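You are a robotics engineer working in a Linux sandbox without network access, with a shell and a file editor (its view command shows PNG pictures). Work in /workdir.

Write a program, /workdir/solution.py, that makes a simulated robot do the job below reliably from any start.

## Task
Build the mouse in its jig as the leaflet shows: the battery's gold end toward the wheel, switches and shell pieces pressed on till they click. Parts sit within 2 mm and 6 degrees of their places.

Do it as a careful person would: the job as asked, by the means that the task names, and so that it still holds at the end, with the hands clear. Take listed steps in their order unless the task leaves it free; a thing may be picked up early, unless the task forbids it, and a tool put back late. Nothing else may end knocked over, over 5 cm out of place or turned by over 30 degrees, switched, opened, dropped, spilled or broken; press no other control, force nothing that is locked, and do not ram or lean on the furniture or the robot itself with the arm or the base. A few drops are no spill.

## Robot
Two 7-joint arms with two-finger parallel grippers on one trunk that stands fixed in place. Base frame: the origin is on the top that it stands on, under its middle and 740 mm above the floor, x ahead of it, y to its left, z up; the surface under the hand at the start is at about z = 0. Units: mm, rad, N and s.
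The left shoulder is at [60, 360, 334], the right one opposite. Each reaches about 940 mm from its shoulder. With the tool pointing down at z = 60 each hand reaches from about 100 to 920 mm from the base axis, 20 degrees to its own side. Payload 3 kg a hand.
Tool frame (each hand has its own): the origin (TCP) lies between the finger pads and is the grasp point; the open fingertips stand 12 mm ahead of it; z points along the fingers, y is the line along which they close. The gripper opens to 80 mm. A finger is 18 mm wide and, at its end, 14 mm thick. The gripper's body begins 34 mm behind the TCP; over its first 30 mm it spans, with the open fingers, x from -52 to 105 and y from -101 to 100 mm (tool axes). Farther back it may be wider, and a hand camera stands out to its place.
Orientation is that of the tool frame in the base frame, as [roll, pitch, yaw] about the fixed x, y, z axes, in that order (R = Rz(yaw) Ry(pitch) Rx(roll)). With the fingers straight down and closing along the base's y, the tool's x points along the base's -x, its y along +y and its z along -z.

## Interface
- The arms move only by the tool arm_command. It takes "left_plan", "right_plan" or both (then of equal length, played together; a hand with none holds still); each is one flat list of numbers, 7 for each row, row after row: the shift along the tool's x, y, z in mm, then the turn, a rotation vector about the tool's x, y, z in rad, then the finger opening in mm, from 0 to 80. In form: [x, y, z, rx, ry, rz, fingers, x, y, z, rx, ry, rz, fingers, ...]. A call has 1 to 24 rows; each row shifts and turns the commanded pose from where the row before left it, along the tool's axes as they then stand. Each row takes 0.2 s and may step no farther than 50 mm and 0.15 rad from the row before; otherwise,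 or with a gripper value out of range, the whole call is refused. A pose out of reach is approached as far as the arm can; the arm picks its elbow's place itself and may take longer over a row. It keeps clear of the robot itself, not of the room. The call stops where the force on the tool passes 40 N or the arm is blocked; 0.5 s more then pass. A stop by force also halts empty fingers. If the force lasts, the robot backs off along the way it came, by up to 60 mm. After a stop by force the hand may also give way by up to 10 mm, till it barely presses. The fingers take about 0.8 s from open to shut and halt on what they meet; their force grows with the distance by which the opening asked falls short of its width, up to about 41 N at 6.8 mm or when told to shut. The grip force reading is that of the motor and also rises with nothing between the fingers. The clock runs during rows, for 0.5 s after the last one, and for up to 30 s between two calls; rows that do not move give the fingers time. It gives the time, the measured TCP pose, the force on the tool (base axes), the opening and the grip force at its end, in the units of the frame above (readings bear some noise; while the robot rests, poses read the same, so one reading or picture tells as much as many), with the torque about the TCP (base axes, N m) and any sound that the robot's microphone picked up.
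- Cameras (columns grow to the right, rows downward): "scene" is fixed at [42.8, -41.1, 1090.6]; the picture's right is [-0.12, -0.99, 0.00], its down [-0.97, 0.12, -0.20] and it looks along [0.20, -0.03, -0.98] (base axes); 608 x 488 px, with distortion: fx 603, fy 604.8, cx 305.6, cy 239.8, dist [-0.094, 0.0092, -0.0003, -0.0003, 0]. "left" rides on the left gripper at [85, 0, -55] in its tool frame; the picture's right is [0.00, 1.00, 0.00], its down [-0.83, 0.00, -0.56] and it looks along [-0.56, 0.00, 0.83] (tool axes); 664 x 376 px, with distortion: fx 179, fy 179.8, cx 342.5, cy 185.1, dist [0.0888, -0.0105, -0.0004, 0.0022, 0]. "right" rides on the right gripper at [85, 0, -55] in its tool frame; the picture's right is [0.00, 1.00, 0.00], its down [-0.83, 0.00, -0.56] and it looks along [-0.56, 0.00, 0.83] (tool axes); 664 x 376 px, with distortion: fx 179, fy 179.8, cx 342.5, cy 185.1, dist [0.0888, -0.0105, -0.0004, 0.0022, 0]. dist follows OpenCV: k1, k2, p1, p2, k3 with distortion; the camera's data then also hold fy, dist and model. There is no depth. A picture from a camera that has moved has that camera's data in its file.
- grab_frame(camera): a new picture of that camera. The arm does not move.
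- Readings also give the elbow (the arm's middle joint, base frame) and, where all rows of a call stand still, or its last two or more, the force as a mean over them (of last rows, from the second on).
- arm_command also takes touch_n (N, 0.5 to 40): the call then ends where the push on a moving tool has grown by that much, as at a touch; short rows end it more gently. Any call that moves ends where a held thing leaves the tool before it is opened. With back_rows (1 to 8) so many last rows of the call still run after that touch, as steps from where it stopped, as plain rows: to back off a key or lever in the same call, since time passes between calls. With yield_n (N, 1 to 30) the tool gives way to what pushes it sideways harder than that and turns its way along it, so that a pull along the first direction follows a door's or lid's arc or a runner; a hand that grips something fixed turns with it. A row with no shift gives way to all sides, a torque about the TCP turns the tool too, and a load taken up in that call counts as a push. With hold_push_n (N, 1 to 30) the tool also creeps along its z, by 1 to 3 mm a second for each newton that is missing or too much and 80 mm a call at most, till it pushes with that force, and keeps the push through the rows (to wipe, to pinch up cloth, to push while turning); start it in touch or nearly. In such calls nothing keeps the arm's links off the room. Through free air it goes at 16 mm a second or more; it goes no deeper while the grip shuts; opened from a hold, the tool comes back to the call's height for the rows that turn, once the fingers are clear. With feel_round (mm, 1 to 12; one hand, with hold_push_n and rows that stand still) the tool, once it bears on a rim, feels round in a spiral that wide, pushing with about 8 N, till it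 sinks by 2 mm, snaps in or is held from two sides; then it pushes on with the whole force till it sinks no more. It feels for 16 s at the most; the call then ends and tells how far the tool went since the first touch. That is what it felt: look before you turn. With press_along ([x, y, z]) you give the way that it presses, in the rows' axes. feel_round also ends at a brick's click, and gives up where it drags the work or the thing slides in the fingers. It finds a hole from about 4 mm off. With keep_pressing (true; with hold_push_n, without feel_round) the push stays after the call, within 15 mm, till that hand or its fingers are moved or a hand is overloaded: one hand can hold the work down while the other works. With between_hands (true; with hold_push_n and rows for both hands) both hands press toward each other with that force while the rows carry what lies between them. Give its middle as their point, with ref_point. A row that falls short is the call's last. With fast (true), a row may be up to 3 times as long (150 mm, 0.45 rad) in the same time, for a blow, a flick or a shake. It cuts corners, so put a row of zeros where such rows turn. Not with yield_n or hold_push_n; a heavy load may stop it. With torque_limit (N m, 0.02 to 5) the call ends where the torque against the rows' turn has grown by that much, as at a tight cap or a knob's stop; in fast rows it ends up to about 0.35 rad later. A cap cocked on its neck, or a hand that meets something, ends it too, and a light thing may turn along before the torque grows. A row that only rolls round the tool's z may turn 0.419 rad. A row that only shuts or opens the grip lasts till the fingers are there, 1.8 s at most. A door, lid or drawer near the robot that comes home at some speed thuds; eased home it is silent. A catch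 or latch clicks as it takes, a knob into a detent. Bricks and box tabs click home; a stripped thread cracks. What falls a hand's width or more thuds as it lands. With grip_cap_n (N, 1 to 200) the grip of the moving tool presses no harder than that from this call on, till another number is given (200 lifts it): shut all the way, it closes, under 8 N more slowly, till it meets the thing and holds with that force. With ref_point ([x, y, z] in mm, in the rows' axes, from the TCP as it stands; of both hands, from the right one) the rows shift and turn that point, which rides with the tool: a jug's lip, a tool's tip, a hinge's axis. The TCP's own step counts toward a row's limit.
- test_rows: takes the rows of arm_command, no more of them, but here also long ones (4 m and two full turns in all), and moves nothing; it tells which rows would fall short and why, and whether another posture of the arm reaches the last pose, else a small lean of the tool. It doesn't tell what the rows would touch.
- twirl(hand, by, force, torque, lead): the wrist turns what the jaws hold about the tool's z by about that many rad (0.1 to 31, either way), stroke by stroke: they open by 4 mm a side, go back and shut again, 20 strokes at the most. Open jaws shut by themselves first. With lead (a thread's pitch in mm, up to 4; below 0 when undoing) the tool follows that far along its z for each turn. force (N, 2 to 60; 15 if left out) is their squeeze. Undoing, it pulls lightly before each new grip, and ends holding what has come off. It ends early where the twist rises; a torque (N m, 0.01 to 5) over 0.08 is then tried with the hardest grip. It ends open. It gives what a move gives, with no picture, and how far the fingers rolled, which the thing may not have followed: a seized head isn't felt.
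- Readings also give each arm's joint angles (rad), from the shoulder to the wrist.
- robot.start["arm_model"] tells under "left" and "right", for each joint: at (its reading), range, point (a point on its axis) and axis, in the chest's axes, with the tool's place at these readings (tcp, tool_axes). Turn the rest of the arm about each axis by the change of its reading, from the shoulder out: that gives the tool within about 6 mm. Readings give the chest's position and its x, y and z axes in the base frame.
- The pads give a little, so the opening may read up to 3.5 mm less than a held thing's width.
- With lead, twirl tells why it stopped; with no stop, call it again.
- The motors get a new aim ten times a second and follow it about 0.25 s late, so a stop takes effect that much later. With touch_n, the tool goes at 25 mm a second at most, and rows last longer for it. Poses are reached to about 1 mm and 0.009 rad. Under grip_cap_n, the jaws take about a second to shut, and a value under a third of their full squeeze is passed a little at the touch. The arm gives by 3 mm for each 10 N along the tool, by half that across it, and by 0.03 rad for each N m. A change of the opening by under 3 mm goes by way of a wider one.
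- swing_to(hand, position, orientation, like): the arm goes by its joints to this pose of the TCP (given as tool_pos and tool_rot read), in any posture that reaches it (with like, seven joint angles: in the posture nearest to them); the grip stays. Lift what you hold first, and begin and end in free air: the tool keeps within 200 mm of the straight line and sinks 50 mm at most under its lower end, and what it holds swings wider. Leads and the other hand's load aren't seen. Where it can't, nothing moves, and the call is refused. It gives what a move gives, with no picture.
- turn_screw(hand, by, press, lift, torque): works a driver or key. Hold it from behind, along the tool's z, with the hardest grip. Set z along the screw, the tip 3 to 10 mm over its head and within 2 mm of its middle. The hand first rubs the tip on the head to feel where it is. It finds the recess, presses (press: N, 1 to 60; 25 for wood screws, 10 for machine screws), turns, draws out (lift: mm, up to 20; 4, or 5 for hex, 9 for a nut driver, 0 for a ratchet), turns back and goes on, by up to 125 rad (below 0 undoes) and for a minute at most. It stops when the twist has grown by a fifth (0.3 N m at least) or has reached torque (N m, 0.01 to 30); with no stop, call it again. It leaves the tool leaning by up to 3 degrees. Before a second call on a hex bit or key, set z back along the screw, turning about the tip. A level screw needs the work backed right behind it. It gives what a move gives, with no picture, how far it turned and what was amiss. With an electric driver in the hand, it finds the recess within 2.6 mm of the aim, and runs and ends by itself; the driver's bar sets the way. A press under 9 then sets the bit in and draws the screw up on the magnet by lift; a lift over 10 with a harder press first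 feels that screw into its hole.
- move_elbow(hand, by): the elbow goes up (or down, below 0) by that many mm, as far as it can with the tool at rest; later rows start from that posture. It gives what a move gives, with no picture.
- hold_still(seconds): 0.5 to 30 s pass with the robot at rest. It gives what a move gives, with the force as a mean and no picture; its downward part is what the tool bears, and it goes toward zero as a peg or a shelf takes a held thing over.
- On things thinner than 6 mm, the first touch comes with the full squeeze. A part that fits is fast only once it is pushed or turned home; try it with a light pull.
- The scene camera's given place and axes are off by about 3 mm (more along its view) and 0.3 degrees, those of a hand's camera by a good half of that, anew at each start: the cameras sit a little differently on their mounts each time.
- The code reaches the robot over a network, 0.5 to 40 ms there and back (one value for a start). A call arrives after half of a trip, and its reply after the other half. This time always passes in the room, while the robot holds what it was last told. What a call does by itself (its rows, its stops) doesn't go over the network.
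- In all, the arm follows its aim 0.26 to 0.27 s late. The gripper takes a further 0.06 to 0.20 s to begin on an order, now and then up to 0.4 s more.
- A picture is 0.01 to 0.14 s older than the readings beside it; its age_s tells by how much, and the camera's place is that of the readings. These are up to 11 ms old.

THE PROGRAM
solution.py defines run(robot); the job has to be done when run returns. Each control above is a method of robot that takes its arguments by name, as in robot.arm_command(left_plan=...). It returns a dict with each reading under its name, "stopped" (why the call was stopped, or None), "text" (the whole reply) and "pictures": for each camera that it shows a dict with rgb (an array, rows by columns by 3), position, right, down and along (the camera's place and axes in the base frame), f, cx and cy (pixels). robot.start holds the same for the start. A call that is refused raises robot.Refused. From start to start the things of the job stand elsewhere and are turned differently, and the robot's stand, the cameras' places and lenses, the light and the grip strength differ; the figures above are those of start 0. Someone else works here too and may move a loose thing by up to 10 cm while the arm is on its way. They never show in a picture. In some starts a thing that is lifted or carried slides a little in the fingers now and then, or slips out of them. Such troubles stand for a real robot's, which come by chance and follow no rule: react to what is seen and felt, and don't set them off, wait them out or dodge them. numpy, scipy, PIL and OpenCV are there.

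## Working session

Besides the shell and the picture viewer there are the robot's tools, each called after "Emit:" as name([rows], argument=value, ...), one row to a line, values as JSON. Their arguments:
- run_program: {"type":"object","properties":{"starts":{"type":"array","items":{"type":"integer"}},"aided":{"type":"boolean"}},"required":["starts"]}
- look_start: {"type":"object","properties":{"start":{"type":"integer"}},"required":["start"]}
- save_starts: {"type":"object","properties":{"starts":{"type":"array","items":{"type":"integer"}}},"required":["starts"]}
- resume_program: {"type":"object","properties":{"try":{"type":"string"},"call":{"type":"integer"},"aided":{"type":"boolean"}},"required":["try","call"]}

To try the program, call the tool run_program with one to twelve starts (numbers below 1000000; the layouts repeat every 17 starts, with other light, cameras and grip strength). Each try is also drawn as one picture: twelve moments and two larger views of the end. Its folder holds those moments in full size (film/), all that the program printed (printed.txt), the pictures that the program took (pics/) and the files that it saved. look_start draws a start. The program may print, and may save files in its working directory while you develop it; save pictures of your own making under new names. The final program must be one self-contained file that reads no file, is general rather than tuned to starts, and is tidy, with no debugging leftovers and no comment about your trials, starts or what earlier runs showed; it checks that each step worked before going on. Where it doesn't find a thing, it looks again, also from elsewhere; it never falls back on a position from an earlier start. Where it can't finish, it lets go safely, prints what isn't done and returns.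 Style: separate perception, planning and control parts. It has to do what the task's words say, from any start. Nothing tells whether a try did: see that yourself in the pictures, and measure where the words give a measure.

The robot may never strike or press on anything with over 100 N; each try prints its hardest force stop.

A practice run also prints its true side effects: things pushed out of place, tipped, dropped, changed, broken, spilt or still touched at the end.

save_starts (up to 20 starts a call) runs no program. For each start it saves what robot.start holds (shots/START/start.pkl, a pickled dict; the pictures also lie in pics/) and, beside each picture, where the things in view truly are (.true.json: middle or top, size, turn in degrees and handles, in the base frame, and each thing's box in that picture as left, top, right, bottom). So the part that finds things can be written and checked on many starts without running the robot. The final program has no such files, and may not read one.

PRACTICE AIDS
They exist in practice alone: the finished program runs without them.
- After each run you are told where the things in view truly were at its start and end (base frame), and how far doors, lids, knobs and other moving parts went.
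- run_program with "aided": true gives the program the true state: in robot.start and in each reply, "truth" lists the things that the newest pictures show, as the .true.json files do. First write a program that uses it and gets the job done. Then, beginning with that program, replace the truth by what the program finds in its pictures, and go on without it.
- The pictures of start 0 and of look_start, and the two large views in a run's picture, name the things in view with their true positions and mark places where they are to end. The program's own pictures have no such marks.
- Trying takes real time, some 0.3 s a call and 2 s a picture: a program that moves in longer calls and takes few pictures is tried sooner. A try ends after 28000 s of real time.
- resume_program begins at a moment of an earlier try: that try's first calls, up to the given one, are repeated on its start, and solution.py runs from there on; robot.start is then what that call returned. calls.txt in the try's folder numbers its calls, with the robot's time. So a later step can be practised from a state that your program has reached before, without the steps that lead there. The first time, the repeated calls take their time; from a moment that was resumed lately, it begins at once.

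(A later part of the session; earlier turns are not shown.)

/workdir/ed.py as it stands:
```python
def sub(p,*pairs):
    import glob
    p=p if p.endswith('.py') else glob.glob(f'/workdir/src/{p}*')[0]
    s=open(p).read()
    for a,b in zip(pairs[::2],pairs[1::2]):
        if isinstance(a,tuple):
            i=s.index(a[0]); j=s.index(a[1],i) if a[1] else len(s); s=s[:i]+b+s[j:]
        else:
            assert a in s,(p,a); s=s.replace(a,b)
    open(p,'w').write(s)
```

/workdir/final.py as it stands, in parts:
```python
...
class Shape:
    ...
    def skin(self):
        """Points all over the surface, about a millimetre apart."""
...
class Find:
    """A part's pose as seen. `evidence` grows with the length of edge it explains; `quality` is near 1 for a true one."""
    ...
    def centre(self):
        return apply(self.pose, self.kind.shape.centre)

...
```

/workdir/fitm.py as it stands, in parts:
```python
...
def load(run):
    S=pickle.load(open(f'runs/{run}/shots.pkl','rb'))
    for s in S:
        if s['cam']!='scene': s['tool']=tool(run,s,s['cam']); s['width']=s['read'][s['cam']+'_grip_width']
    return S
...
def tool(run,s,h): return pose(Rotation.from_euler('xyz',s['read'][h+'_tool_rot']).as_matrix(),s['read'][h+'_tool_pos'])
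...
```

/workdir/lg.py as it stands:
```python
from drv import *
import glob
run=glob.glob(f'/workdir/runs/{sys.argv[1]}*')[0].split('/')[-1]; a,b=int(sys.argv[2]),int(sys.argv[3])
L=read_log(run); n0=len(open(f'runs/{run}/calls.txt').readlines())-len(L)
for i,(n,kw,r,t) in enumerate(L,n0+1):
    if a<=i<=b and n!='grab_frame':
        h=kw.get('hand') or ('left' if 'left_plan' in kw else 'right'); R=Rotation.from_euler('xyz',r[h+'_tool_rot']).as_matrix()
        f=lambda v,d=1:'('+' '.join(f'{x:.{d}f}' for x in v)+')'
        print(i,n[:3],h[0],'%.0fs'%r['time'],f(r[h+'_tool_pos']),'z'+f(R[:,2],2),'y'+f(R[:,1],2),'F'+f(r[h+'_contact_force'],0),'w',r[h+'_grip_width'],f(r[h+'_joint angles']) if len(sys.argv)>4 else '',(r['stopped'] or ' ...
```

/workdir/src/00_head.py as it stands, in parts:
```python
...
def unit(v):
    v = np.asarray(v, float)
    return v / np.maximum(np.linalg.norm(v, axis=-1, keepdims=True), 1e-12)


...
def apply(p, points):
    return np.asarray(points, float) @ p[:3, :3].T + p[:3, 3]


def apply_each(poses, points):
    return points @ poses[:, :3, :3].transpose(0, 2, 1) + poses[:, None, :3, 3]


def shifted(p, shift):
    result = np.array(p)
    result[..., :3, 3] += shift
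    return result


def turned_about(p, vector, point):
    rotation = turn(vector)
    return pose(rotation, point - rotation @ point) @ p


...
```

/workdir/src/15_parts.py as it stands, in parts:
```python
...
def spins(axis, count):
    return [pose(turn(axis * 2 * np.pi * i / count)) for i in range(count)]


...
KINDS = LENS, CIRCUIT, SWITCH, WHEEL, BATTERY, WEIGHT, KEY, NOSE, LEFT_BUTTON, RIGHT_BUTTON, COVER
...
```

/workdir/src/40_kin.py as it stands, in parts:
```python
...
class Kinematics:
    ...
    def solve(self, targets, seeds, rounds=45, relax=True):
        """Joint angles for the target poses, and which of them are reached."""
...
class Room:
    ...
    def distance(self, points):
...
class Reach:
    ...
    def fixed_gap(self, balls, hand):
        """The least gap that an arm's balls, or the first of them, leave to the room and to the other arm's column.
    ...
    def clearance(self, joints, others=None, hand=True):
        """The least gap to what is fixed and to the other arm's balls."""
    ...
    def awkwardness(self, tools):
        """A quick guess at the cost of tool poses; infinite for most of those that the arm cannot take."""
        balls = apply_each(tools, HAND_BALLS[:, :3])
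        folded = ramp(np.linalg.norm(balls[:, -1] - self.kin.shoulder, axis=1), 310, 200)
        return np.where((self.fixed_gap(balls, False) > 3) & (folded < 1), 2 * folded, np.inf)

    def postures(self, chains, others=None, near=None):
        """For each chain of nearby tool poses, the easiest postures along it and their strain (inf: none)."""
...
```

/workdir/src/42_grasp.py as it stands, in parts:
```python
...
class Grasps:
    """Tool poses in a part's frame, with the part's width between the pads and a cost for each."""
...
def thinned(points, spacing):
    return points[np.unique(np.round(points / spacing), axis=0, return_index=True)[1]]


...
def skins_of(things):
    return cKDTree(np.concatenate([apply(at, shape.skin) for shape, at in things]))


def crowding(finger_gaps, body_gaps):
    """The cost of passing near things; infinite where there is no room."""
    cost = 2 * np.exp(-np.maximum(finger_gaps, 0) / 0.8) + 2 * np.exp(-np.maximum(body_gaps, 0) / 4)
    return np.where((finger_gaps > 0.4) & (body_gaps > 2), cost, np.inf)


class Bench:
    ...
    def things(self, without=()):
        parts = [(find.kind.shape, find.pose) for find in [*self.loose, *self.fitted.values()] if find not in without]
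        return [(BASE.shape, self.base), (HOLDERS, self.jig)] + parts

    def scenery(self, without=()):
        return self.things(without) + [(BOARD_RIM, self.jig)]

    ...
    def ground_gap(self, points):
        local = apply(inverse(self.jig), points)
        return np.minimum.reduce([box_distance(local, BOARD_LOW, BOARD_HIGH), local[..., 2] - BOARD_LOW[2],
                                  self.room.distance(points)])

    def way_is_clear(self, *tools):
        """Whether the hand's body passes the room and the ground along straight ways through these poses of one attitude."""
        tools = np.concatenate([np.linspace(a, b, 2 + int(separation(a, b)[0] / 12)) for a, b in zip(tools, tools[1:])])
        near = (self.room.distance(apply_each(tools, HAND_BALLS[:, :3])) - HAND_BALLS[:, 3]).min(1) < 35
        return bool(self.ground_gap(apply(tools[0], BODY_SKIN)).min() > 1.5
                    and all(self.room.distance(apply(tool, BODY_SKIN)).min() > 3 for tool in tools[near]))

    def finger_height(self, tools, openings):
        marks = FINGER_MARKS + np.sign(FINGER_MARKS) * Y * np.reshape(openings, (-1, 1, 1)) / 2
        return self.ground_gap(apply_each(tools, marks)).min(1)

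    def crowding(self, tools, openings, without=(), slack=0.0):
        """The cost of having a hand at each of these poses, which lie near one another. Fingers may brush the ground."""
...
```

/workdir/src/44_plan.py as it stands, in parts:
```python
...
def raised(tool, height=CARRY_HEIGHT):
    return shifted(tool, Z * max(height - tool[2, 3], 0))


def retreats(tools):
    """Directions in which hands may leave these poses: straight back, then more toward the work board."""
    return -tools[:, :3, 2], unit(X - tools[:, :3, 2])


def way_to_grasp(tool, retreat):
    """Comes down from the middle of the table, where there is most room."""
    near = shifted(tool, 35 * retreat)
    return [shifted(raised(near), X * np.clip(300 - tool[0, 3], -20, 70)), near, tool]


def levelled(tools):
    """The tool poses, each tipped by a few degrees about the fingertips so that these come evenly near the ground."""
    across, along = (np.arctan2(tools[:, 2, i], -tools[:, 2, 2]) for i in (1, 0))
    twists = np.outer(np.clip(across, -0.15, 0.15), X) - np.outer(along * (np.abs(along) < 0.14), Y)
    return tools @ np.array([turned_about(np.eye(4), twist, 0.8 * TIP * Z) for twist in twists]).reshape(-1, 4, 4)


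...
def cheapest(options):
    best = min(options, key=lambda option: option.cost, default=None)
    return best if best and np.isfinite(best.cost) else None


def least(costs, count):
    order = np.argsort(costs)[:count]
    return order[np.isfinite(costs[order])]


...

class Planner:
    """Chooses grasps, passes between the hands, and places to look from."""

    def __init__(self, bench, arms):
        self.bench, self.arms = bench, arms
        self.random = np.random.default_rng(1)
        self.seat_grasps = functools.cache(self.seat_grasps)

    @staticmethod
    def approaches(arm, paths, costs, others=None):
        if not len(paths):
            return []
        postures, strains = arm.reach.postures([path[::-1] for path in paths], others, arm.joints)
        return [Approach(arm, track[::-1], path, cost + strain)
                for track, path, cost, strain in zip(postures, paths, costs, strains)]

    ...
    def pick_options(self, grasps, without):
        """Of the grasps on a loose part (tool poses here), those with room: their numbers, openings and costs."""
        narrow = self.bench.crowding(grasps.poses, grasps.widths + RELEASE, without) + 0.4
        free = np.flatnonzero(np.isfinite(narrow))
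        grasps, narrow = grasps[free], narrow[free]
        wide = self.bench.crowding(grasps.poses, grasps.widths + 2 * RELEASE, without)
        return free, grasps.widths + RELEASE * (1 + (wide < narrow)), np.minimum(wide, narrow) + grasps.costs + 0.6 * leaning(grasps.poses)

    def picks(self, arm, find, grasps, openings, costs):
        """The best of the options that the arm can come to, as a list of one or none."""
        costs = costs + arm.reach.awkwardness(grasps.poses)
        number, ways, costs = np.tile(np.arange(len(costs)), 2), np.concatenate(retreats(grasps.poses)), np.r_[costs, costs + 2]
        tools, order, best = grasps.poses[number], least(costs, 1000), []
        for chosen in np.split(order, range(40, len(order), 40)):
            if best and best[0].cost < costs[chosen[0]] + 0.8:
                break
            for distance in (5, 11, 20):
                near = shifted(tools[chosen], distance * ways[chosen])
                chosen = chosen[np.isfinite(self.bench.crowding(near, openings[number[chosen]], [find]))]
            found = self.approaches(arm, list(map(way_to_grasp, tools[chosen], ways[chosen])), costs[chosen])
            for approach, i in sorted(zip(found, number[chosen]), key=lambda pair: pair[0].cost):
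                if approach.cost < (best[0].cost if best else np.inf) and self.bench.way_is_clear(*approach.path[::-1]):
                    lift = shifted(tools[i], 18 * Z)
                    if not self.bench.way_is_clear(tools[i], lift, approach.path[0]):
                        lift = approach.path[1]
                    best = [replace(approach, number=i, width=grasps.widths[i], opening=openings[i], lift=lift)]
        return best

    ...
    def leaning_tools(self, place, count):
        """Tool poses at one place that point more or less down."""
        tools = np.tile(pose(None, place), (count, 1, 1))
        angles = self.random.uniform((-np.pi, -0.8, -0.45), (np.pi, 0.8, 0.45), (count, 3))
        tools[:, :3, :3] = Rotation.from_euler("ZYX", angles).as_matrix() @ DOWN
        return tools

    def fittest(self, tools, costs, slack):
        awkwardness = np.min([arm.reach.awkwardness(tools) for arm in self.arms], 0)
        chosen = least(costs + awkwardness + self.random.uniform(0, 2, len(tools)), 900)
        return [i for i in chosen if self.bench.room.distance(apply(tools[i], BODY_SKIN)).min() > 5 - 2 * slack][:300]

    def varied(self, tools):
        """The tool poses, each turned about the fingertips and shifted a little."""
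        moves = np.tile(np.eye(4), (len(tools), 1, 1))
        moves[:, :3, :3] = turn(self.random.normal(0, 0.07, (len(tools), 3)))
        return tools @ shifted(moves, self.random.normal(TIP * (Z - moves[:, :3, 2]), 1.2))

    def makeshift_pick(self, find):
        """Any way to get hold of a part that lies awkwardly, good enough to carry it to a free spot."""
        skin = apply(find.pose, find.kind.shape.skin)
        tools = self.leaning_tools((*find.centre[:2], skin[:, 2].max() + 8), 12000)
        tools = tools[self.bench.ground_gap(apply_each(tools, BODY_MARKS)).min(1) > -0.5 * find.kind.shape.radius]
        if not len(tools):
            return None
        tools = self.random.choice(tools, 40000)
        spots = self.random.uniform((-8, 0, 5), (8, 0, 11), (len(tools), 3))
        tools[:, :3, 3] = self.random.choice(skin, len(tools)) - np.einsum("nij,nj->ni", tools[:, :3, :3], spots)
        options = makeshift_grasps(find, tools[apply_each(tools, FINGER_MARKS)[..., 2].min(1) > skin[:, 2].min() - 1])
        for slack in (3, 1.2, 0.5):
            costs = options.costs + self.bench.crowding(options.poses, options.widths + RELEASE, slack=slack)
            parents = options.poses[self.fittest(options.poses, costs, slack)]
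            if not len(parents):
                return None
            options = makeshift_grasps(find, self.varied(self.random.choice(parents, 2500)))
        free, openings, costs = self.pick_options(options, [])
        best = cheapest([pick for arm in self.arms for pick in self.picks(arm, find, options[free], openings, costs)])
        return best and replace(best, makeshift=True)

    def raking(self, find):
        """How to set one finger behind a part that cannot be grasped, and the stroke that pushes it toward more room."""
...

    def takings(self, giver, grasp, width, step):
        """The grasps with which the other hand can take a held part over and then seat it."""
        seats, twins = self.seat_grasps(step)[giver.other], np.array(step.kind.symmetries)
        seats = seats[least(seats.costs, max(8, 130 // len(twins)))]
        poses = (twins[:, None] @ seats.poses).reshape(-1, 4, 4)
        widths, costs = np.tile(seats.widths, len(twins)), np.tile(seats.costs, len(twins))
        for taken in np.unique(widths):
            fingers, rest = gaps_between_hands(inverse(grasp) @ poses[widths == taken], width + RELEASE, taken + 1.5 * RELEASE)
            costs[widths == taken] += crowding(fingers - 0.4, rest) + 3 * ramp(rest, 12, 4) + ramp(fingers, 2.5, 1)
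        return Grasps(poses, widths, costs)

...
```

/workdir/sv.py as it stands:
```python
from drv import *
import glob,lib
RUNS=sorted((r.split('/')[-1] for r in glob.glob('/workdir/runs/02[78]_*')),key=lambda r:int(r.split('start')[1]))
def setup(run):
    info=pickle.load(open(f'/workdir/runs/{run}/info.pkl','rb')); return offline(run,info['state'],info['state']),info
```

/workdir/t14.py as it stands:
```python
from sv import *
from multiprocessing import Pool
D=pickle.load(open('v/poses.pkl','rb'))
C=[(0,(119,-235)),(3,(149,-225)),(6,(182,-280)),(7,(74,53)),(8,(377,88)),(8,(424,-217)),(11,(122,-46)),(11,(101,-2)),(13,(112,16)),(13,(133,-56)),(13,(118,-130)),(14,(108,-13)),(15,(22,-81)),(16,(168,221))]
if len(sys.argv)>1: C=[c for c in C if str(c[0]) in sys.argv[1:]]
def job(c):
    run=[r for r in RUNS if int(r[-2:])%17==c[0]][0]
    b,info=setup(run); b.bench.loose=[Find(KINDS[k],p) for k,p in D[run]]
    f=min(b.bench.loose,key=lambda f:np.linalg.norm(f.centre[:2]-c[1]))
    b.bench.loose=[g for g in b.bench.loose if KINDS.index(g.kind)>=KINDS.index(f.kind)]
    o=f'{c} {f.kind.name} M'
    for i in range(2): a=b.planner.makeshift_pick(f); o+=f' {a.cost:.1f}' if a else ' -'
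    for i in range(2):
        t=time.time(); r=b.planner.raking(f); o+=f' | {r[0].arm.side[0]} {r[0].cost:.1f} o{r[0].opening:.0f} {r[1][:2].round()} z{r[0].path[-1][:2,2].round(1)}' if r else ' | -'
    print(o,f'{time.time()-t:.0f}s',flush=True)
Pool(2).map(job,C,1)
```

```bash
cd /workdir && for s in 6 23 40 57 74; do for r in runs/0[23]*_start$s; do [ -f $r/out.txt ] && { echo == $r; grep -n -A8 "^[0-9]* nose" $r/out.txt | cut -c1-170 | head -14; tail -2 $r/out.txt | cut -c1-200; }; done; done; cat t10.py
```

```text
== runs/029_start40
The hands could not be taken away: the left arm stopped in a swing: stopped (left hand): the force on the tool passed its limit at 44 N (the readings are from after the stop); the commanded pose is no
3281 [6551s cpu 1475s]
== runs/031_start57
Stopped at the lens: the fingers missed it. Not fitted: lens, circuit board, switch, switch, wheel, battery, weight, weight, speed key, nose strip, left button, right button, palm cover.
1191 [3680s cpu 645s]
== runs/033_start74
101:338 nose strip  [594s cpu 90s]
102-  again 0.8 0.57 cost 0.5
103-  grasp left [-0.09 -0.23 -0.28] [ 0.   0.2 -0.1] width 47.8 of 49.7 [-0.2  0.6 -0.4] 0
104-  laid 349 [411.   6.  20.] [ 1.13  0.86 -0.41] [0.  0.  0.1] [-0.94 -0.14 -0.3 ]
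105-  examined 356 [411.   6.  20.] 787 2 False ('right button', array([410.7,   6.1,  20.1]), 1.11)
106-  again 0.9 0.12 cost 5.1
107-  REFUSED 362 swing_to right [ 181.11 -279.96   17.54]
108-!! 363 the right arm stopped on its way: out of reach 
109:364 nose strip  [638s cpu 99s]
110-!! 364 there is no room to grasp it 
111:365 nose strip  [641s cpu 100s]
112-  review 372 [0.13 0.17 0.32] [ 0.   0.  -0.4] 1.29
113-!! 372 there is no room to grasp it 
114:373 nose strip  [654s cpu 102s]
Stopped at the nose strip: the right arm stopped on its way: out of reach. Not fitted: nose strip, left button, right button, palm cover.
433 [726s cpu 115s]
from drv import *
import glob,re
def parts(P,sh):
    x, y, z = np.moveaxis(P - sh * (1, 1, 0), -1, 0)
    y, taper = np.abs(y), 0.2 * np.clip(z - 14, 0, 170)
    return np.maximum.reduce([y - 95 + taper, 0.66 * x + 0.75 * y - 76 + taper / 2, x - 72, -160 - x, z - 145]), segment_distance(P, sh * (1, 1, 0), sh) - 60
for d in sorted(glob.glob('runs/02[89]*')+glob.glob('runs/03[0-3]*')+sum([glob.glob(f'runs/{a}*') for a in sys.argv[1:]],[])):
    run=d[5:]; L=read_log(run); S=sorted(int(re.findall(r'state_(\d+)',f)[0]) for f in glob.glob(d+'/state_*')); b=offline(run,S[0],S[0]); best=[]; last=None
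    for i,(n,kw,r,t) in enumerate(L):
        if n=='grab_frame': continue
        side=kw.get('hand') or ('left' if 'left_plan' in kw else 'right'); arm=b.arms[side=='right']; arm.readings.update(r)
        P=apply(arm.pose,BODY_SKIN); sh=min(b.bench.room.shoulders,key=lambda s:np.linalg.norm(s-arm.pose[:3,3])); F,C=parts(P,sh); k=F.argmin()
        W=(parts(arm.balls,sh)[1]-arm.kin.radii)[10:14]
        s=f"{run} {i+1} {'own' if np.allclose(sh,arm.kin.shoulder) else 'oth'} tcp{arm.pose[:3,3].round()} foot {F[k]:.0f} at{(P[k]-sh*(1,1,0)).round()} hand{BODY_SKIN[k].round()} col {C.min():.0f} z{P[C.argmin(),2]:.0f} wr{W.min():.0f} j4 {arm.joints[3]:.2f}"
        s=re.sub(r'\.(?=[ \]])','',re.sub(' +',' ',s))
        if 'out of reach' in r['text']:
            if min(F[k],C.min(),W.min())<90 and(last is None or np.linalg.norm(last-arm.pose[:3,3])>15): print('OUT',s)
            last=arm.pose[:3,3]
        else: best.append((min(F[k],C.min()),s,W.min()))
    for w in('own','oth'):
        B=[x for x in best if w in x[1]]
        if B and min(B)[0]<34: print('ok ',min(B)[1])
        elif B and w=='oth' and min(x[2] for x in B)<86: print('okw',min(B,key=lambda x:x[2])[1])
```

```bash
cd /workdir && cat > e.py <<'E'
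from ed import sub
sub('44',"tools = self.leaning_tools(find.centre, 30000)","tools = self.leaning_tools(find.centre, 100000)",
"        way = (faces @ ways.T).argmax(1)\n","        way = (faces @ ways.T * (gains > 8)).argmax(1)\n",
"        costs = 4 * (lowest + 8 * faces[:, 2]) / np.ptp(skin[:, 2])\n","        costs = 4 * (lowest + 8 * faces[:, 2]) / np.ptp(skin[:, 2]) + 12 * np.square(unit(faces * (1, 1, 0)) - ways[way]).sum(1)\n",
"(costs < 2.6)","(costs < 2.8)")
E
python e.py; python t14.py; python t15.py
```

```text
(0, (119, -235)) right button M 2.6 2.7 | - | - 7s
(3, (149, -225)) right button M 1.9 1.9 | l 2.8 o78 [-12.  43.] z[-0.4 -0.1] | l 3.0 o78 [-4. 45.] z[-0.4 -0. ] 8s
(6, (182, -280)) nose strip M - - | - | - 2s
(7, (74, 53)) switch M 2.2 2.6 | r 3.8 o78 [39. 22.] z[-0.6 -0.2] | r 3.9 o78 [34. 29.] z[-0.7 -0.1] 4s
(8, (424, -217)) weight M 1.0 0.9 | l 2.9 o78 [-34.  29.] z[-0.1 -0.3] | l 3.0 o78 [-37.  26.] z[-0.1 -0.1] 12s
(11, (122, -46)) lens M 0.7 0.7 | l 2.7 o78 [-12. -43.] z[-0.2  0.3] | l 2.7 o78 [ -8. -44.] z[-0.2  0. ] 5s
(8, (377, 88)) switch M 0.5 0.5 | r 2.2 o40 [41. 19.] z[-0.  -0.1] | r 2.2 o0 [39. 22.] z[-0.  0.] 32s
(11, (101, -2)) weight M 2.5 - | r 6.0 o78 [  4. -45.] z[-0.4  0. ] | r 5.3 o78 [  4. -45.] z[-0.4  0.1] 5s
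(13, (133, -56)) switch M 2.3 2.3 | l 3.9 o78 [ -0. -45.] z[0.3 0.3] | l 3.7 o78 [ -0. -45.] z[-0.2  0.2] 2s
(13, (112, 16)) circuit board M 0.7 0.7 | r 4.7 o40 [-4. 45.] z[-0.2 -0.3] | r 4.7 o78 [-4. 45.] z[-0.3 -0.3] 10s
(13, (118, -130)) right button M 0.7 0.8 | - | - 5s
(14, (108, -13)) weight M 1.7 1.9 | l 5.0 o78 [ -0. -45.] z[-0.4  0.2] | l 5.2 o40 [ -0. -45.] z[-0.4  0.3] 3s
(15, (22, -81)) switch M - - | - | l 6.6 o78 [-41. -19.] z[-0.2  0.4] 3s
(16, (168, 221)) battery M 1.4 1.4 | r 3.3 o78 [ -4. -45.] z[-0.3 -0. ] | r 3.4 o78 [ -4. -45.] z[-0.3 -0. ] 4s
(6, (182, -280))
   left [92, 0, 0, 0, 0, 0, 0] ik at end only 0 []
   left [92, 0, 0, 0, 0, 0, 0] ik at end only 0 []
     z [-0.43 -0.03] [-0.24  0.12] x [ 0  0  0  0  0 59 33  0  0  0  0  0]
   right [92, 92, 92, 92, 92, 0, 0] ik at end only 58 [[ 0.48  0.52 -0.32  2.76 -2.38 -0.32 -0.56]]
   right [92, 92, 24, 0, 0, 0, 0] ik at end only 0 []
 rake
   left [18389, 0, 0, 0, 0, 0, 0] ik at end only 0 []
   left [18389, 0, 0, 0, 0, 0, 0] ik at end only 0 []
   right [18389, 0, 0, 0, 0, 0, 0] ik at end only 0 []
   right [18389, 0, 0, 0, 0, 0, 0] ik at end only 0 []
(11, (101, -2))
   left [404, 404, 404, 232, 102, 102, 12] ik at end only 102 [[ 1.36  0.33  0.04  2.64  1.29  0.43 -2.86]]
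   left [404, 404, 404, 404, 390, 390, 28] ik at end only 390 [[ 1.45  0.33 -0.02  2.64  1.33  0.42 -2.89]]
     z [-0.46 -0.27] [-0.28  0.04] x [  0   0   0   0   0  43 361   0   0   0   0   0]
   right [404, 404, 404, 232, 102, 102, 12] ik at end only 102 [[ 1.33  0.35  0.03  2.6   0.78  0.53 -2.65]]
   right [404, 404, 404, 404, 390, 390, 28] ik at end only 390 [[ 1.35  0.35  0.03  2.61  0.76  0.51 -2.61]]
 rake
   left [37033, 59, 50, 28, 14, 14, 10] ik at end only 14 [[ 1.34  0.26 -0.01  2.74  0.69  0.54 -2.52]]
   left [37033, 59, 52, 47, 46, 46, 10] ik at end only 46 [[ 1.38  0.25  0.    2.76  1.03  0.53 -2.5 ]]
     z [-0.69 -0.45] [-0.11  0.46] x [ 1  0  0  0  2 21 31  3  0  0  0  1]
   right [37033, 59, 50, 28, 14, 14, 10] ik at end only 14 [[ 1.43  0.39 -0.    2.51  1.36  0.43 -2.96]]
   right [37033, 59, 52, 47, 46, 46, 10] ik at end only 46 [[ 1.33  0.39  0.09  2.49  1.07  0.51 -3.  ]]
```

```bash
cd /workdir && cat > t16.py <<'E'
from sv import *
D=pickle.load(open('v/poses.pkl','rb'))
def picks(self,arm,find,grasps,openings,costs):
  if arm.side=='left': return []
  T=grasps.poses; B=self.bench
  fh=B.finger_height(T,openings); bg=B.ground_gap(apply_each(T,BODY_MARKS)).min(1); aw=arm.reach.fixed_gap(apply_each(T,HAND_BALLS[:,:3]),False)
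  fo=np.linalg.norm(apply_each(T,HAND_BALLS[:,:3])[:,-1]-arm.kin.shoulder,axis=1)
  C=[fh>-0.6,bg>2,aw>3,fo>200]
  print(len(T),[c.sum() for c in C],np.all(C,0).sum(),np.all(C[1:],0).sum(),np.isfinite(costs).sum())
  ok=np.flatnonzero(np.all(C,0))
  print(B.crowding(T[ok],openings[ok]))
  for i in ok[:20]: print(T[i,:3,3],'z',T[i,:3,2],'x',T[i,:3,0],openings[i],fh[i].round(1),bg[i].round(1),aw[i].round(1),costs[i])
  return []
Planner.picks=picks
c=(6,(182,-280))
run=[r for r in RUNS if int(r[-2:])%17==c[0]][0]
b,info=setup(run); b.bench.loose=[Find(KINDS[k],p) for k,p in D[run]]
f=min(b.bench.loose,key=lambda f:np.linalg.norm(f.centre[:2]-c[1]))
S=apply(f.pose,f.kind.shape.skin); print(S.min(0),S.max(0))
b.bench.loose=[f]; print(c)
b.planner.raking(f)
E
python t16.py; grep -n "NOSE" -B1 -A12 src/15_parts.py | sed -n 1,70p
```

```text
[ 176.17 -292.7    -0.25] [ 186.75 -267.96    9.88]
(6, (182, -280))
18530 [np.int64(1575), np.int64(1344), np.int64(8049), np.int64(8601)] 12 1227 2
[ inf 1.3   inf  inf 1.35 1.88  inf  inf 1.29 1.22 1.52  inf]
[ 181.72 -311.56   16.77] z [-0.42 -0.09 -0.9 ] x [ 0.91 -0.   -0.42] 0.0 0.3 2.1 32.6 inf
[ 217.07 -314.85   24.17] z [-0.04 -0.5  -0.86] x [ 0.38  0.79 -0.48] 78.0 1.0 2.3 42.6 6.217278852147068
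[ 186.26 -262.7    23.53] z [-0.17  0.19 -0.97] x [ 0.98 -0.08 -0.19] 78.0 -0.4 3.0 13.4 inf
[ 180.66 -262.06   22.66] z [-0.21  0.15 -0.97] x [ 0.98  0.05 -0.2 ] 78.0 -0.5 9.6 14.9 inf
[ 221.68 -311.83   23.04] z [-0.02 -0.51 -0.86] x [-0.31 -0.81  0.49] 78.0 1.0 2.1 47.4 inf
[ 178.56 -309.54   18.61] z [-0.4  -0.18 -0.9 ] x [ 0.9  -0.28 -0.34] 0.0 0.3 2.8 31.5 inf
[ 182.31 -260.42   18.31] z [-0.38  0.05 -0.92] x [ 0.93  0.01 -0.38] 78.0 0.0 10.9 41.6 inf
[ 181.4  -261.33   20.41] z [-0.2   0.11 -0.97] x [ 0.98  0.02 -0.2 ] 78.0 -0.1 10.5 17.1 inf
[ 173.58 -298.56   17.99] z [-0.33 -0.31 -0.89] x [ 0.3   0.86 -0.41] 0.0 0.8 3.6 32.4 inf
[ 182.27 -261.68   22.04] z [-0.19  0.16 -0.97] x [ 0.98 -0.06 -0.2 ] 78.0 1.0 2.6 14.2 inf
[ 216.22 -318.08   21.95] z [-0.06 -0.41 -0.91] x [ 0.41  0.82 -0.4 ] 78.0 0.3 2.4 36.1 5.726051960788052
[ 179.89 -260.25   16.29] z [-0.18  0.04 -0.98] x [ 0.98 -0.02 -0.18] 78.0 0.4 4.0 19.0 inf
167-            Hold((0, -5, 26.1), (0, 16, -1.5), 0.4)])
168:NOSE = Kind("nose strip", 0.4, nose_shape(), [Hold((0, 54.1, 10), 9 * X, 0.1), Hold((0, 53, 17), 9 * X), Hold((0, 50, 23), 9 * X, 0.1)],
169-            mirrors=0.35)
170-LEFT_BUTTON, RIGHT_BUTTON = button_kind("left button", -1), button_kind("right button", 1)
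171-COVER = Kind("palm cover", 0.57, cover_shape(), [Hold((0, -4, 13), 56 * X), Hold((-19, -5, 6), 6 * Y, 0.3), Hold((19, -5, 6), 6 * Y, 0.3)])
172:STEMMED = KEY, NOSE, LEFT_BUTTON, RIGHT_BUTTON, COVER
173:KINDS = LENS, CIRCUIT, SWITCH, WHEEL, BATTERY, WEIGHT, KEY, NOSE, LEFT_BUTTON, RIGHT_BUTTON, COVER
174-
175-
176-@dataclass(eq=False)
177-class Step:
178-    """A part's place in the mouse.
179-
180-    Its foot meets the seat's rim `lead` above the place and is safely in below `gate`; from `drop` it may be let go.
181-    `doubt` is how far to feel for the seat across and along the mouse. To spare its neighbours, it is brought
182-    down `berth` behind its place and goes in turned by `cant`.
183-    """
184-    kind: Kind
185-    place: tuple
--
204-         Step(KEY, (0, 18, DECK + PLATE), (0, 0, 0), 8.4, 5.5, clicks=True),
205:         Step(NOSE, (0, 0, 0), (0, 49.4, 2.8), 9.1, 6.5, clicks=True),
206-         Step(LEFT_BUTTON, (0, 0, 0), (-19.5, 14.5, 2.7), 11.3, 8.6, 8, clicks=True, cant=(0.09, 0, 0.02)),
207-         Step(RIGHT_BUTTON, (0, 0, 0), (19.5, 14.5, 2.7), 11.3, 8.6, 8, clicks=True, cant=(0.09, 0, -0.02)),
208-         Step(COVER, (0, 0, 0), (0, -5, 2.7), 11.3, 9, clicks=True, berth=3)]
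209-
210-BOARD_LOW, BOARD_HIGH = np.array([-400, -110, -12]), np.array([400, 210, 0])
211-BOARD_RIM = Shape([block(x, y, 20, 2, -12, -0.5, BROWN) for x in range(-390, 400, 20) for y in (-109, 209)]
212-                  + [block(x, y, 2, 20, -12, -0.5, BROWN) for x in (-399, 399) for y in range(-100, 210, 20)])
213-LEAFLET_FOOT = pose(turn(Z * np.pi / 2), (0, 226, -12))
214-LEAFLET_TOP = 268.0
215-WHEEL_STAND = pose(None, (-85, 5, 14.1))
216-HOLDERS = Shape([block(x, y, width, length, 0, height, GREY) for xs, ys, width, length, height in (
217-    ((-110, 110), (75,), 7, 13, 11.1), ((-117.2, 117.2), (80.3,), 4, 4, 5.4), ((-106.4, 106.4), (112.1,), 4, 4, 5.4),
```

```bash
cd /workdir && cat > t16.py <<'E'
from sv import *
D=pickle.load(open('v/poses.pkl','rb'))
def picks(self,arm,find,grasps,openings,costs):
  tools=grasps.poses; c=costs+arm.reach.awkwardness(tools)
  ch=least(c,500)
  if not len(ch): return []
  R=np.random.default_rng(0); K=arm.kin
  for i in ch[::8]:
    t=tools[i]; S=R.uniform(K.low,K.high,(300,7)); S[:,5]=0.5; S[:,3]=2.6; S[:,1]=0.3
    j,r=K.solve(t,S,80); g=arm.reach.clearance(j,hand=False); ok=r&(j[:,5]>0)
    print(round(c[i],1),t[:3,2],t[:3,0],r.sum(),ok.sum(),(ok&(g>3)).sum())
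    if ok.any():
        k=np.flatnonzero(ok); k=k[np.argsort(j[k,2])][[0,-1]]; print(j[k],g[k])
  return []
Planner.picks=picks
c=(6,(182,-280))
run=[r for r in RUNS if int(r[-2:])%17==c[0]][0]
b,info=setup(run); b.bench.loose=[Find(KINDS[k],p) for k,p in D[run]]
f=min(b.bench.loose,key=lambda f:np.linalg.norm(f.centre[:2]-c[1]))
b.bench.loose=[f]; print(c)
b.planner.makeshift_pick(f)
E
python t16.py; python lg.py 033_start74 360 364 j
```

```text
(6, (182, -280))
3.2 [-0.39  0.02 -0.92] [ 0.92 -0.01 -0.39] 0 0 0
3.4 [-0.39 -0.01 -0.92] [ 0.92 -0.   -0.39] 0 0 0
3.6 [-0.36  0.01 -0.93] [ 0.93 -0.05 -0.35] 78 0 0
3.7 [-0.35  0.05 -0.93] [ 0.93 -0.08 -0.36] 70 0 0
3.9 [-0.33 -0.02 -0.94] [ 0.94  0.05 -0.33] 91 0 0
4.0 [-0.31 -0.   -0.95] [ 0.95 -0.02 -0.31] 89 0 0
4.1 [-0.3   0.04 -0.95] [ 0.95 -0.08 -0.31] 94 0 0
4.2 [-0.3  -0.   -0.95] [ 0.95 -0.06 -0.3 ] 82 0 0
4.4 [-0.42 -0.01 -0.91] [ 0.91  0.04 -0.42] 0 0 0
4.5 [-0.25 -0.01 -0.97] [ 0.97 -0.02 -0.25] 132 0 0
4.8 [-0.3   0.03 -0.95] [ 0.95 -0.05 -0.3 ] 95 0 0
5.2 [-0.25  0.04 -0.97] [ 0.96 -0.08 -0.25] 177 0 0
361 arm r 564s (189.3 -278.0 29.0) z(-0.58 0.00 -0.81) y(0.02 1.00 -0.01) F(1 0 0) w 32.3 (1.5 0.3 -0.9 3.0 0.8 0.7 -0.3)  
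362 swi r 565s (188.1 -280.4 26.3) z(-0.58 0.00 -0.81) y(0.02 1.00 -0.01) F(-0 0 0) w 32.3 (1.5 0.3 -0.9 3.0 0.9 0.7 -0.3)  
363 arm r 566s (186.5 -279.1 23.2) z(-0.58 0.00 -0.81) y(0.02 1.00 -0.01) F(-1 -0 0) w 32.0 (1.4 0.3 -0.8 3.0 0.9 0.7 -0.3)  
364 arm r 567s (184.8 -277.8 46.1) z(-0.58 0.00 -0.81) y(0.02 1.00 -0.01) F(0 0 0) w 32.0 (1.8 0.2 -1.2 3.0 0.8 0.8 -0.2)  
```

```bash
cd /workdir && cat > e.py <<'E'
from ed import sub
sub('44',("    def fittest(","    def varied("),'''    def fittest(self, options, slack):
        """The tool poses that have most room and cost least, no two of one attitude."""
        tools = options.poses
        costs = options.costs + self.bench.crowding(tools, options.widths + RELEASE, slack=slack)
        costs += np.min([arm.reach.awkwardness(tools) for arm in self.arms], 0) + self.random.uniform(0, 2, len(tools))
        tools = tools[least(costs, 3000)]
        tools = tools[np.sort(np.unique(np.round(tools[:, :3, :3] / 0.12), axis=0, return_index=True)[1])]
        clear = (tool for tool in tools if self.bench.room.distance(apply(tool, BODY_SKIN)).min() > 4 - 2 * slack)
        return np.array(list(itertools.islice(clear, 300)))

''',
("    def makeshift_pick(","    def takings("),'''    def bred(self, options_at, tools):
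        """Varies the fittest of the options at these tool poses over some generations, asking for ever more room."""
        options = options_at(tools)
        for slack in (5, 2.5, 1.2, 0.5):
            parents = self.fittest(options, slack)
            if len(parents):
                options = options_at(np.r_[parents, self.varied(self.random.choice(parents, 3000))])
        return options

    def makeshift_pick(self, find):
        """Any way to get hold of a part that lies awkwardly, good enough to carry it to a free spot."""
        skin = apply(find.pose, find.kind.shape.skin)
        tools = self.leaning_tools((*find.centre[:2], skin[:, 2].max() + 8), 12000)
        tools = tools[self.bench.ground_gap(apply_each(tools, BODY_MARKS)).min(1) > -0.5 * find.kind.shape.radius]
        if not len(tools):
            return None
        tools = self.random.choice(tools, 40000)
        spots = self.random.uniform((-8, 0, 5), (8, 0, 11), (len(tools), 3))
        tools[:, :3, 3] = self.random.choice(skin, len(tools)) - np.einsum("nij,nj->ni", tools[:, :3, :3], spots)
        tools = tools[apply_each(tools, FINGER_MARKS)[..., 2].min(1) > skin[:, 2].min() - 1]
        options = self.bred(functools.partial(makeshift_grasps, find), tools)
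        free, openings, costs = self.pick_options(options, [])
        best = cheapest([pick for arm in self.arms for pick in self.picks(arm, find, options[free], openings, costs)])
        return best and replace(best, makeshift=True)

    def raking(self, find):
        """How to set one finger behind a part that cannot be grasped, and the stroke that pushes it toward more room."""
        rake = Rake(find, self.bench)
        if not len(rake.ways):
            return None
        tools = self.leaning_tools(find.centre * (1, 1, 0), 30000)
        starts = self.random.normal(find.centre * (1, 1, 0) - 25 * self.random.choice(rake.ways, len(tools)), (4, 4, 0))
        options = self.bred(rake.options_at, shifted(tools, starts - rake.tips(tools)))
        free, openings, costs = self.pick_options(options, [])
        options = options[free]
        strokes = STROKE * rake.ways[rake.way_of(options.poses)]
        for share in (0.3, 0.6, 1.0):
            costs += 0.3 * self.bench.crowding(shifted(options.poses, share * strokes), openings, [find])
        best = cheapest([pick for arm in self.arms for pick in self.picks(arm, find, options, openings, costs)])
        return best and (best, strokes[best.number])

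''',
"class Planner:",'''class Rake:
    """The ways in which the lower finger of a wide-open hand can push a part toward more room."""

    SPREAD = 70.0

    def __init__(self, find, bench):
        self.centre, self.skin = find.centre, apply(find.pose, thinned(find.kind.shape.skin, 2))
        ways = np.array(spins(Z, 72))[:, :3, 0]
        swept = self.skin + ways[:, None, None] * np.arange(0, STROKE + 1, 3)[:, None, None]
        gaps = np.minimum(skins_of(bench.things([find])).query(swept)[0] - 3, bench.ground_gap(swept)).min(2)
        ends = self.centre + np.r_[ways, [0 * X]] * STROKE
        room = np.minimum(bench.room.distance(ends + 80 * Z), 130) + np.minimum(skins_of(bench.scenery([find])).query(ends)[0], 30)
        gains = np.where((gaps > gaps[:, :1] - 1).all(1), room[:-1] - room[-1], 0)
        self.ways, self.prices = ways[gains > 8], 30 / gains[gains > 8]

    def tips(self, tools):
        sides = -np.sign(tools[:, 2, 1:2]) * tools[:, :3, 1]
        return tools[:, :3, 3] + TIP * tools[:, :3, 2] + (self.SPREAD / 2 + 10) * sides

    def way_of(self, tools):
        return ((self.centre - self.tips(tools)) @ self.ways.T).argmax(1)

    def options_at(self, tools):
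        """Shifts the tool poses so that the finger stands close behind the part; it should meet it low and squarely."""
        way, tips, heights = self.way_of(tools), self.tips(tools), self.skin[:, 2]
        ways, across = self.ways[way], np.cross(self.ways[way], Z)
        behind = ((self.centre - self.skin) @ self.ways.T).max(0)[way, None] + 13
        starts = self.centre - behind * ways + across * np.clip(((tips - self.centre) * across).sum(1), -6, 6)[:, None]
        starts[:, 2] = np.maximum(tips[:, 2], heights.min() + np.abs(tools[:, 2, :2]) @ (9, 7) + 1.2)
        along = np.einsum("ni,nij->nj", ways, tools[:, :3, :2])
        faces = np.einsum("nij,nj->ni", tools[:, :3, :2], np.trunc(along / np.abs(along).max(1)[:, None]))
        costs = 4 * (starts[:, 2] + 8 * faces[:, 2] - heights.min()) / np.ptp(heights)
        costs += 12 * np.square(unit(faces * (1, 1, 0)) - ways).sum(1)
        return Grasps(shifted(tools, starts - tips), np.full(len(tools), self.SPREAD), costs + self.prices[way])[costs < 2.8]


class Planner:''')
E
python e.py; python t14.py; python t15.py 2>&1 | head -16
```

```text
(0, (119, -235)) right button M 2.6 2.7 | - | - 8s
(6, (182, -280)) nose strip M - - | - | - 3s
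(3, (149, -225)) right button M 1.9 1.9 | l 3.2 o78 [-12.  43.] z[-0.4 -0.1] | l 3.2 o78 [-8. 44.] z[-0.5 -0.1] 16s
(7, (74, 53)) switch M 2.2 2.2 | r 3.9 o78 [42. 15.] z[-0.6 -0.2] | r 3.8 o78 [42. 15.] z[-0.6 -0.2] 5s
(8, (377, 88)) switch M 0.5 0.5 | r 4.6 o78 [44.  8.] z[-0.1 -0.1] | r 4.2 o78 [-43. -12.] z[ 0.2 -0.1] 11s
(8, (424, -217)) weight M 1.0 0.9 | - | - 10s
(11, (122, -46)) lens M 0.8 0.7 | l 2.6 o78 [ -8. -44.] z[-0.2  0. ] | l 2.7 o78 [ -8. -44.] z[-0.2  0.2] 12s
(11, (101, -2)) weight M 2.6 2.7 | r 5.4 o78 [  4. -45.] z[-0.4  0.1] | r 5.4 o78 [  4. -45.] z[-0.4  0. ] 7s
(13, (133, -56)) switch M 2.4 2.4 | l 3.5 o78 [ -0. -45.] z[-0.2  0.2] | l 3.4 o78 [ -0. -45.] z[-0.2  0.1] 9s
(13, (112, 16)) circuit board M 0.8 0.7 | r 4.3 o78 [-4. 45.] z[-0.3 -0.3] | r 4.3 o78 [-4. 45.] z[-0.3 -0.3] 18s
(13, (118, -130)) right button M 0.6 0.7 | l 4.5 o78 [-39. -23.] z[0. 0.] | l 4.5 o78 [-39. -23.] z[0. 0.] 16s
(14, (108, -13)) weight M 1.8 1.7 | l 5.3 o78 [  4. -45.] z[-0.4  0.2] | l 5.6 o78 [  4. -45.] z[-0.5  0.3] 8s
(15, (22, -81)) switch M - - | l 7.4 o74 [ 34. -29.] z[-0.5  0.2] | l 8.0 o78 [-41. -19.] z[-0.1  0.4] 6s
(16, (168, 221)) battery M 1.4 1.4 | r 3.2 o78 [ -8. -44.] z[-0.3  0. ] | r 3.2 o78 [ -8. -44.] z[-0.3  0. ] 8s
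(6, (182, -280))
   left [114, 0, 0, 0, 0, 0, 0] ik at end only 0 []
   left [114, 0, 0, 0, 0, 0, 0] ik at end only 0 []
     z [-0.43 -0.03] [-0.22  0.12] x [ 0  0  0  0  0 78 36  0  0  0  0  0]
   right [114, 114, 114, 114, 114, 0, 0] ik at end only 70 [[ 0.39  0.5  -0.29  2.79 -2.33 -0.3  -0.66]]
   right [114, 114, 17, 0, 0, 0, 0] ik at end only 0 []
 rake
   left [665, 0, 0, 0, 0, 0, 0] ik at end only 0 []
   left [665, 0, 0, 0, 0, 0, 0] ik at end only 0 []
     z [-0.36  0.  ] [-0.13  0.26] x [  0   0   0   0   0  67 102   0   0   0   0   0]
   right [665, 155, 155, 155, 155, 0, 0] ik at end only 153 [[ 0.4   0.44 -0.22  2.84 -2.23 -0.23 -0.74]]
   right [665, 155, 155, 0, 0, 0, 0] ik at end only 0 []
(11, (101, -2))
   left [463, 463, 462, 328, 123, 123, 7] ik at end only 123 [[ 1.36  0.33  0.04  2.64  1.33  0.44 -2.91]]
   left [463, 463, 462, 462, 448, 448, 18] ik at end only 448 [[ 1.37  0.34  0.04  2.64  1.29  0.43 -2.78]]
     z [-0.47 -0.25] [-0.26  0.54] x [  0   0   0   0   0  49 363   0   0  48   3   0]
```

```bash
cd /workdir && cat > e.py <<'E'
from ed import sub
sub('44',("def retreats(","def levelled("),'''def way_to_grasp(tool, slant=0.0, pivot=None):
    """Comes down from the middle of the table, where there is most room; on the way it may turn as about a pivot."""
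    near = shifted(tool, 35 * unit(slant * X - tool[:3, 2]))
    top = shifted(raised(near), X * np.clip(300 - tool[0, 3], -20, 70))
    if pivot is not None:
        top = turned_about(top, np.cross(unit(near[:3, 3] - pivot), unit(top[:3, 3] - pivot)), top[:3, 3])
    return [top, near, tool]


''',
("        number, ways, costs = np.tile","            for approach, i in sorted"),'''        manners = {}, {"slant": 1.0}, {"pivot": arm.kin.shoulder}
        manner, number = np.divmod(np.arange(3 * len(costs)), len(costs))
        tools, costs, best = grasps.poses[number], np.r_[costs, costs + 2, costs + 2], []
        order = least(costs, 1400)
        for chosen in np.split(order, range(40, len(order), 40)):
            if best and best[0].cost < costs[chosen[0]] + 0.8:
                break
            paths = np.reshape([way_to_grasp(tools[i], **manners[manner[i]]) for i in chosen], (-1, 3, 4, 4))
            for share in (0.14, 0.31, 0.57):
                near = share * paths[:, 1] + (1 - share) * paths[:, 2]
                free = np.isfinite(self.bench.crowding(near, openings[number[chosen]], [find]))
                chosen, paths = chosen[free], paths[free]
            found = self.approaches(arm, list(map(list, paths)), costs[chosen])
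''')
E
python e.py; python t14.py 6 11 15; cat drv.py | head -80
```

```text
(6, (182, -280)) nose strip M - - | - | - 4s
(11, (122, -46)) lens M 0.8 0.7 | l 2.6 o78 [ -8. -44.] z[-0.2  0. ] | l 2.7 o78 [ -8. -44.] z[-0.2  0.2] 11s
(11, (101, -2)) weight M 2.6 2.7 | r 5.4 o78 [  4. -45.] z[-0.4  0.1] | r 5.4 o78 [  4. -45.] z[-0.4  0. ] 6s
(15, (22, -81)) switch M - - | l 7.4 o74 [ 34. -29.] z[-0.5  0.2] | l 8.0 o78 [-41. -19.] z[-0.1  0.4] 6s
"""dev driver"""
from lib import *
import lib, traceback
def restore(b,run,call):
    s=pickle.load(open(f'/workdir/runs/{run}/state_{call}.pkl','rb')); F=lambda k:k and Find(KINDS[k[0]],*k[1:])
    b.bench.set_jig(s['jig']); b.bench.base=s.get('base',s['jig']); b.bench.loose=[F(k) for k in s['loose']]; b.bench.fitted={STEPS[i]:F(k) for i,k in s['fitted'].items()}
    for a,v in zip(b.arms,s['arms']): a.camera.error,a.camera.bias,a.aim,a.opening=v[:4]; a.held=F(v[4])
    b.scout.last_seen=b.bench.jig[:3,3]
def from_truth(b,truth):
    w=np.array([t for t in truth if 'wheel' in t['name']][0]['centre'])-(5,85,14)
    b.bench.set_jig(pose(MR,w))
    for t in truth:
        if t['name'] in TRUE:
            k=TRUE[t['name']]; c=np.array(t['centre']); up=min(k.rests+k.shape.rests,key=lambda u:abs(u[2]-np.cos(np.radians(t.get('tilt',0))))) if k is not BATTERY else Z
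            b.bench.loose.append(Find(k,lying(k,up,0,np.r_[c[:2],b.bench.level(c)]) if k is not WHEEL else b.bench.jig@WHEEL_STAND))
def true_of(b,kind):
    return [(apply(inverse(b.bench.jig),t['centre']).round(1),t['yaw'],t.get('tilt')) for t in lib.LOG.last.get('truth') or [] if TRUE.get(t['name']) is kind]
class Fake:
    Refused=RuntimeError
    def __init__(s,run,call):
        s.start=pickle.load(open(f'/workdir/runs/{run}/start.pkl','rb'))
        L=read_log(run); n0=len(open(f'/workdir/runs/{run}/calls.txt').readlines())-len(L)
        for n,kw,r,t in L[:call-n0]: s.start.update(r)
def offline(run,call,state):
    b=Builder(Fake(run,call)); restore(b,run,state); return b
```

```bash
cd /workdir && cat > t16.py <<'E'
from sv import *
D=pickle.load(open('v/poses.pkl','rb'))
def picks(self,arm,find,grasps,openings,costs):
  tools=grasps.poses; c=costs+arm.reach.awkwardness(tools)
  ch=least(c,500)
  if not len(ch): return []
  G=[a for a in self.approaches(arm,[[t] for t in tools[ch]],c[ch]) if np.isfinite(a.cost)]
  G.sort(key=lambda a:-a.path[0][0,2])
  for a in G[:12:4]:
      t=a.path[0]; print(arm.side,round(a.cost,1),t[:3,3],'z',t[:3,2],'x',t[:3,0],a.postures[0])
      j=a.postures; P=way_to_grasp(t,pivot=arm.kin.shoulder)
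      for p in P[1::-1]:
        j,r=arm.kin.solve(p,j,12,relax=False); print('     ',r,j[0],arm.reach.clearance(j,hand=False).round())
      print(self.bench.way_is_clear(*P[::-1]))
  return []
Planner.picks=picks
c=(6,(182,-280))
run=[r for r in RUNS if int(r[-2:])%17==c[0]][0]
b,info=setup(run); b.bench.loose=[Find(KINDS[k],p) for k,p in D[run]]
f=min(b.bench.loose,key=lambda f:np.linalg.norm(f.centre[:2]-c[1]))
b.bench.loose=[f]; print(c)
b.planner.makeshift_pick(f); b.planner.raking(f)
E
python t16.py
```

```text
(6, (182, -280))
right 6.9 [ 179.82 -280.25   13.67] z [-0.22 -0.02 -0.98] x [ 0.98  0.02 -0.22] [ 0.41  0.41 -0.27  2.88 -2.23 -0.14 -0.79]
      [ True] [ 0.89  0.34 -0.7   2.88 -2.31 -0.32 -0.65] [24.]
      [False] [ 1.6   0.02 -1.23  2.75 -2.48 -0.33  0.22] [88.]
False
right 6.3 [ 177.51 -280.33   14.73] z [-0.27  0.01 -0.96] x [ 0.96  0.   -0.27] [ 0.41  0.44 -0.29  2.86 -2.23 -0.21 -0.8 ]
      [False] [ 0.69  0.35 -0.51  2.83 -2.44 -0.33 -0.52] [27.]
      [False] [ 1.52  0.04 -1.23  2.78 -2.48 -0.33 -0.03] [79.]
False
right 6.0 [ 177.58 -280.36   14.68] z [-0.29 -0.01 -0.96] x [ 0.96  0.02 -0.29] [ 0.5   0.47 -0.35  2.83 -2.26 -0.25 -0.75]
      [False] [ 0.7   0.37 -0.49  2.8  -2.48 -0.33 -0.47] [32.]
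      [False] [ 1.56  0.09 -1.23  2.78 -2.48 -0.33 -0.12] [78.]
True
right 8.0 [ 172.18 -260.1    16.76] z [-0.15  0.   -0.99] x [ 0.99  0.08 -0.15] [ 0.18  0.35  0.04  2.92 -2.3  -0.03 -0.71]
      [ True] [ 0.8   0.23 -0.52  2.93 -2.35 -0.22 -0.59] [17.]
      [ True] [-0.58 -0.17  0.8   2.93 -2.48 -0.26 -0.43] [35.]
True
right 7.8 [ 174.05 -260.52   17.08] z [-0.17  0.04 -0.98] x [ 0.98  0.04 -0.17] [ 0.02  0.37  0.12  2.92 -2.29 -0.03 -0.76]
      [ True] [ 0.56  0.24 -0.37  2.92 -2.34 -0.23 -0.64] [17.]
      [ True] [-0.46 -0.12  0.61  2.92 -2.48 -0.26 -0.47] [36.]
True
right 8.5 [ 176.28 -260.86   18.85] z [-0.18  0.07 -0.98] x [ 0.98 -0.   -0.18] [-0.05  0.38  0.14  2.91 -2.29 -0.05 -0.76]
      [ True] [ 0.46  0.24 -0.31  2.92 -2.35 -0.24 -0.63] [18.]
      [ True] [-0.37 -0.09  0.47  2.91 -2.48 -0.26 -0.47] [39.]
False
```

```bash
cd /workdir && cat > e.py <<'E'
from ed import sub
sub('44',("def way_to_grasp(","def levelled("),'''def retreats(tools):
    """Directions in which hands may leave these poses: straight back, then more toward the work board."""
    return -tools[:, :3, 2], unit(X - tools[:, :3, 2])


def way_to_grasp(tool, retreat):
    """Comes down from the middle of the table, where there is most room."""
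    near = shifted(tool, 35 * retreat)
    return [shifted(raised(near), X * np.clip(300 - tool[0, 3], -20, 70)), near, tool]


''',
("        manners = {}","            for approach, i in sorted"),'''        number, ways, costs = np.tile(np.arange(len(costs)), 2), np.concatenate(retreats(grasps.poses)), np.r_[costs, costs + 2]
        tools, order, best = grasps.poses[number], least(costs, 1400), []
        for chosen in np.split(order, range(40, len(order), 40)):
            if best and best[0].cost < costs[chosen[0]] + 0.8:
                break
            for distance in (5, 11, 20):
                near = shifted(tools[chosen], distance * ways[chosen])
                chosen = chosen[np.isfinite(self.bench.crowding(near, openings[number[chosen]], [find]))]
            found = self.approaches(arm, list(map(way_to_grasp, tools[chosen], ways[chosen])), costs[chosen])
''',"costs += 12 * np.square(unit(faces","costs += 5 * np.square(unit(faces")
E
python e.py; python t14.py 6;  python t15.py 2>&1 | head -12
```

```text
(6, (182, -280)) nose strip M - - | - | - 4s
(6, (182, -280))
   left [114, 0, 0, 0, 0, 0, 0] ik at end only 0 []
   left [114, 0, 0, 0, 0, 0, 0] ik at end only 0 []
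     z [-0.43 -0.03] [-0.22  0.12] x [ 0  0  0  0  0 78 36  0  0  0  0  0]
   right [114, 114, 114, 114, 114, 0, 0] ik at end only 70 [[ 0.39  0.5  -0.29  2.79 -2.33 -0.3  -0.66]]
   right [114, 114, 17, 0, 0, 0, 0] ik at end only 0 []
 rake
   left [751, 38, 38, 38, 38, 28, 26] ik at end only 38 [[ 0.64  1.08  0.58  1.74 -1.29  0.   -3.05]]
   left [751, 38, 38, 0, 0, 0, 0] ik at end only 0 []
     z [-0.35 -0.73] [0.12 0.25] x [  0  22  45   0   0  22  47 118  27   0   0   0]
   right [751, 269, 269, 269, 269, 25, 23] ik at end only 96 [[-0.61  0.41  1.    2.97 -1.27  0.95  0.54]]
   right [751, 269, 269, 14, 14, 0, 0] ik at end only 0 []
```

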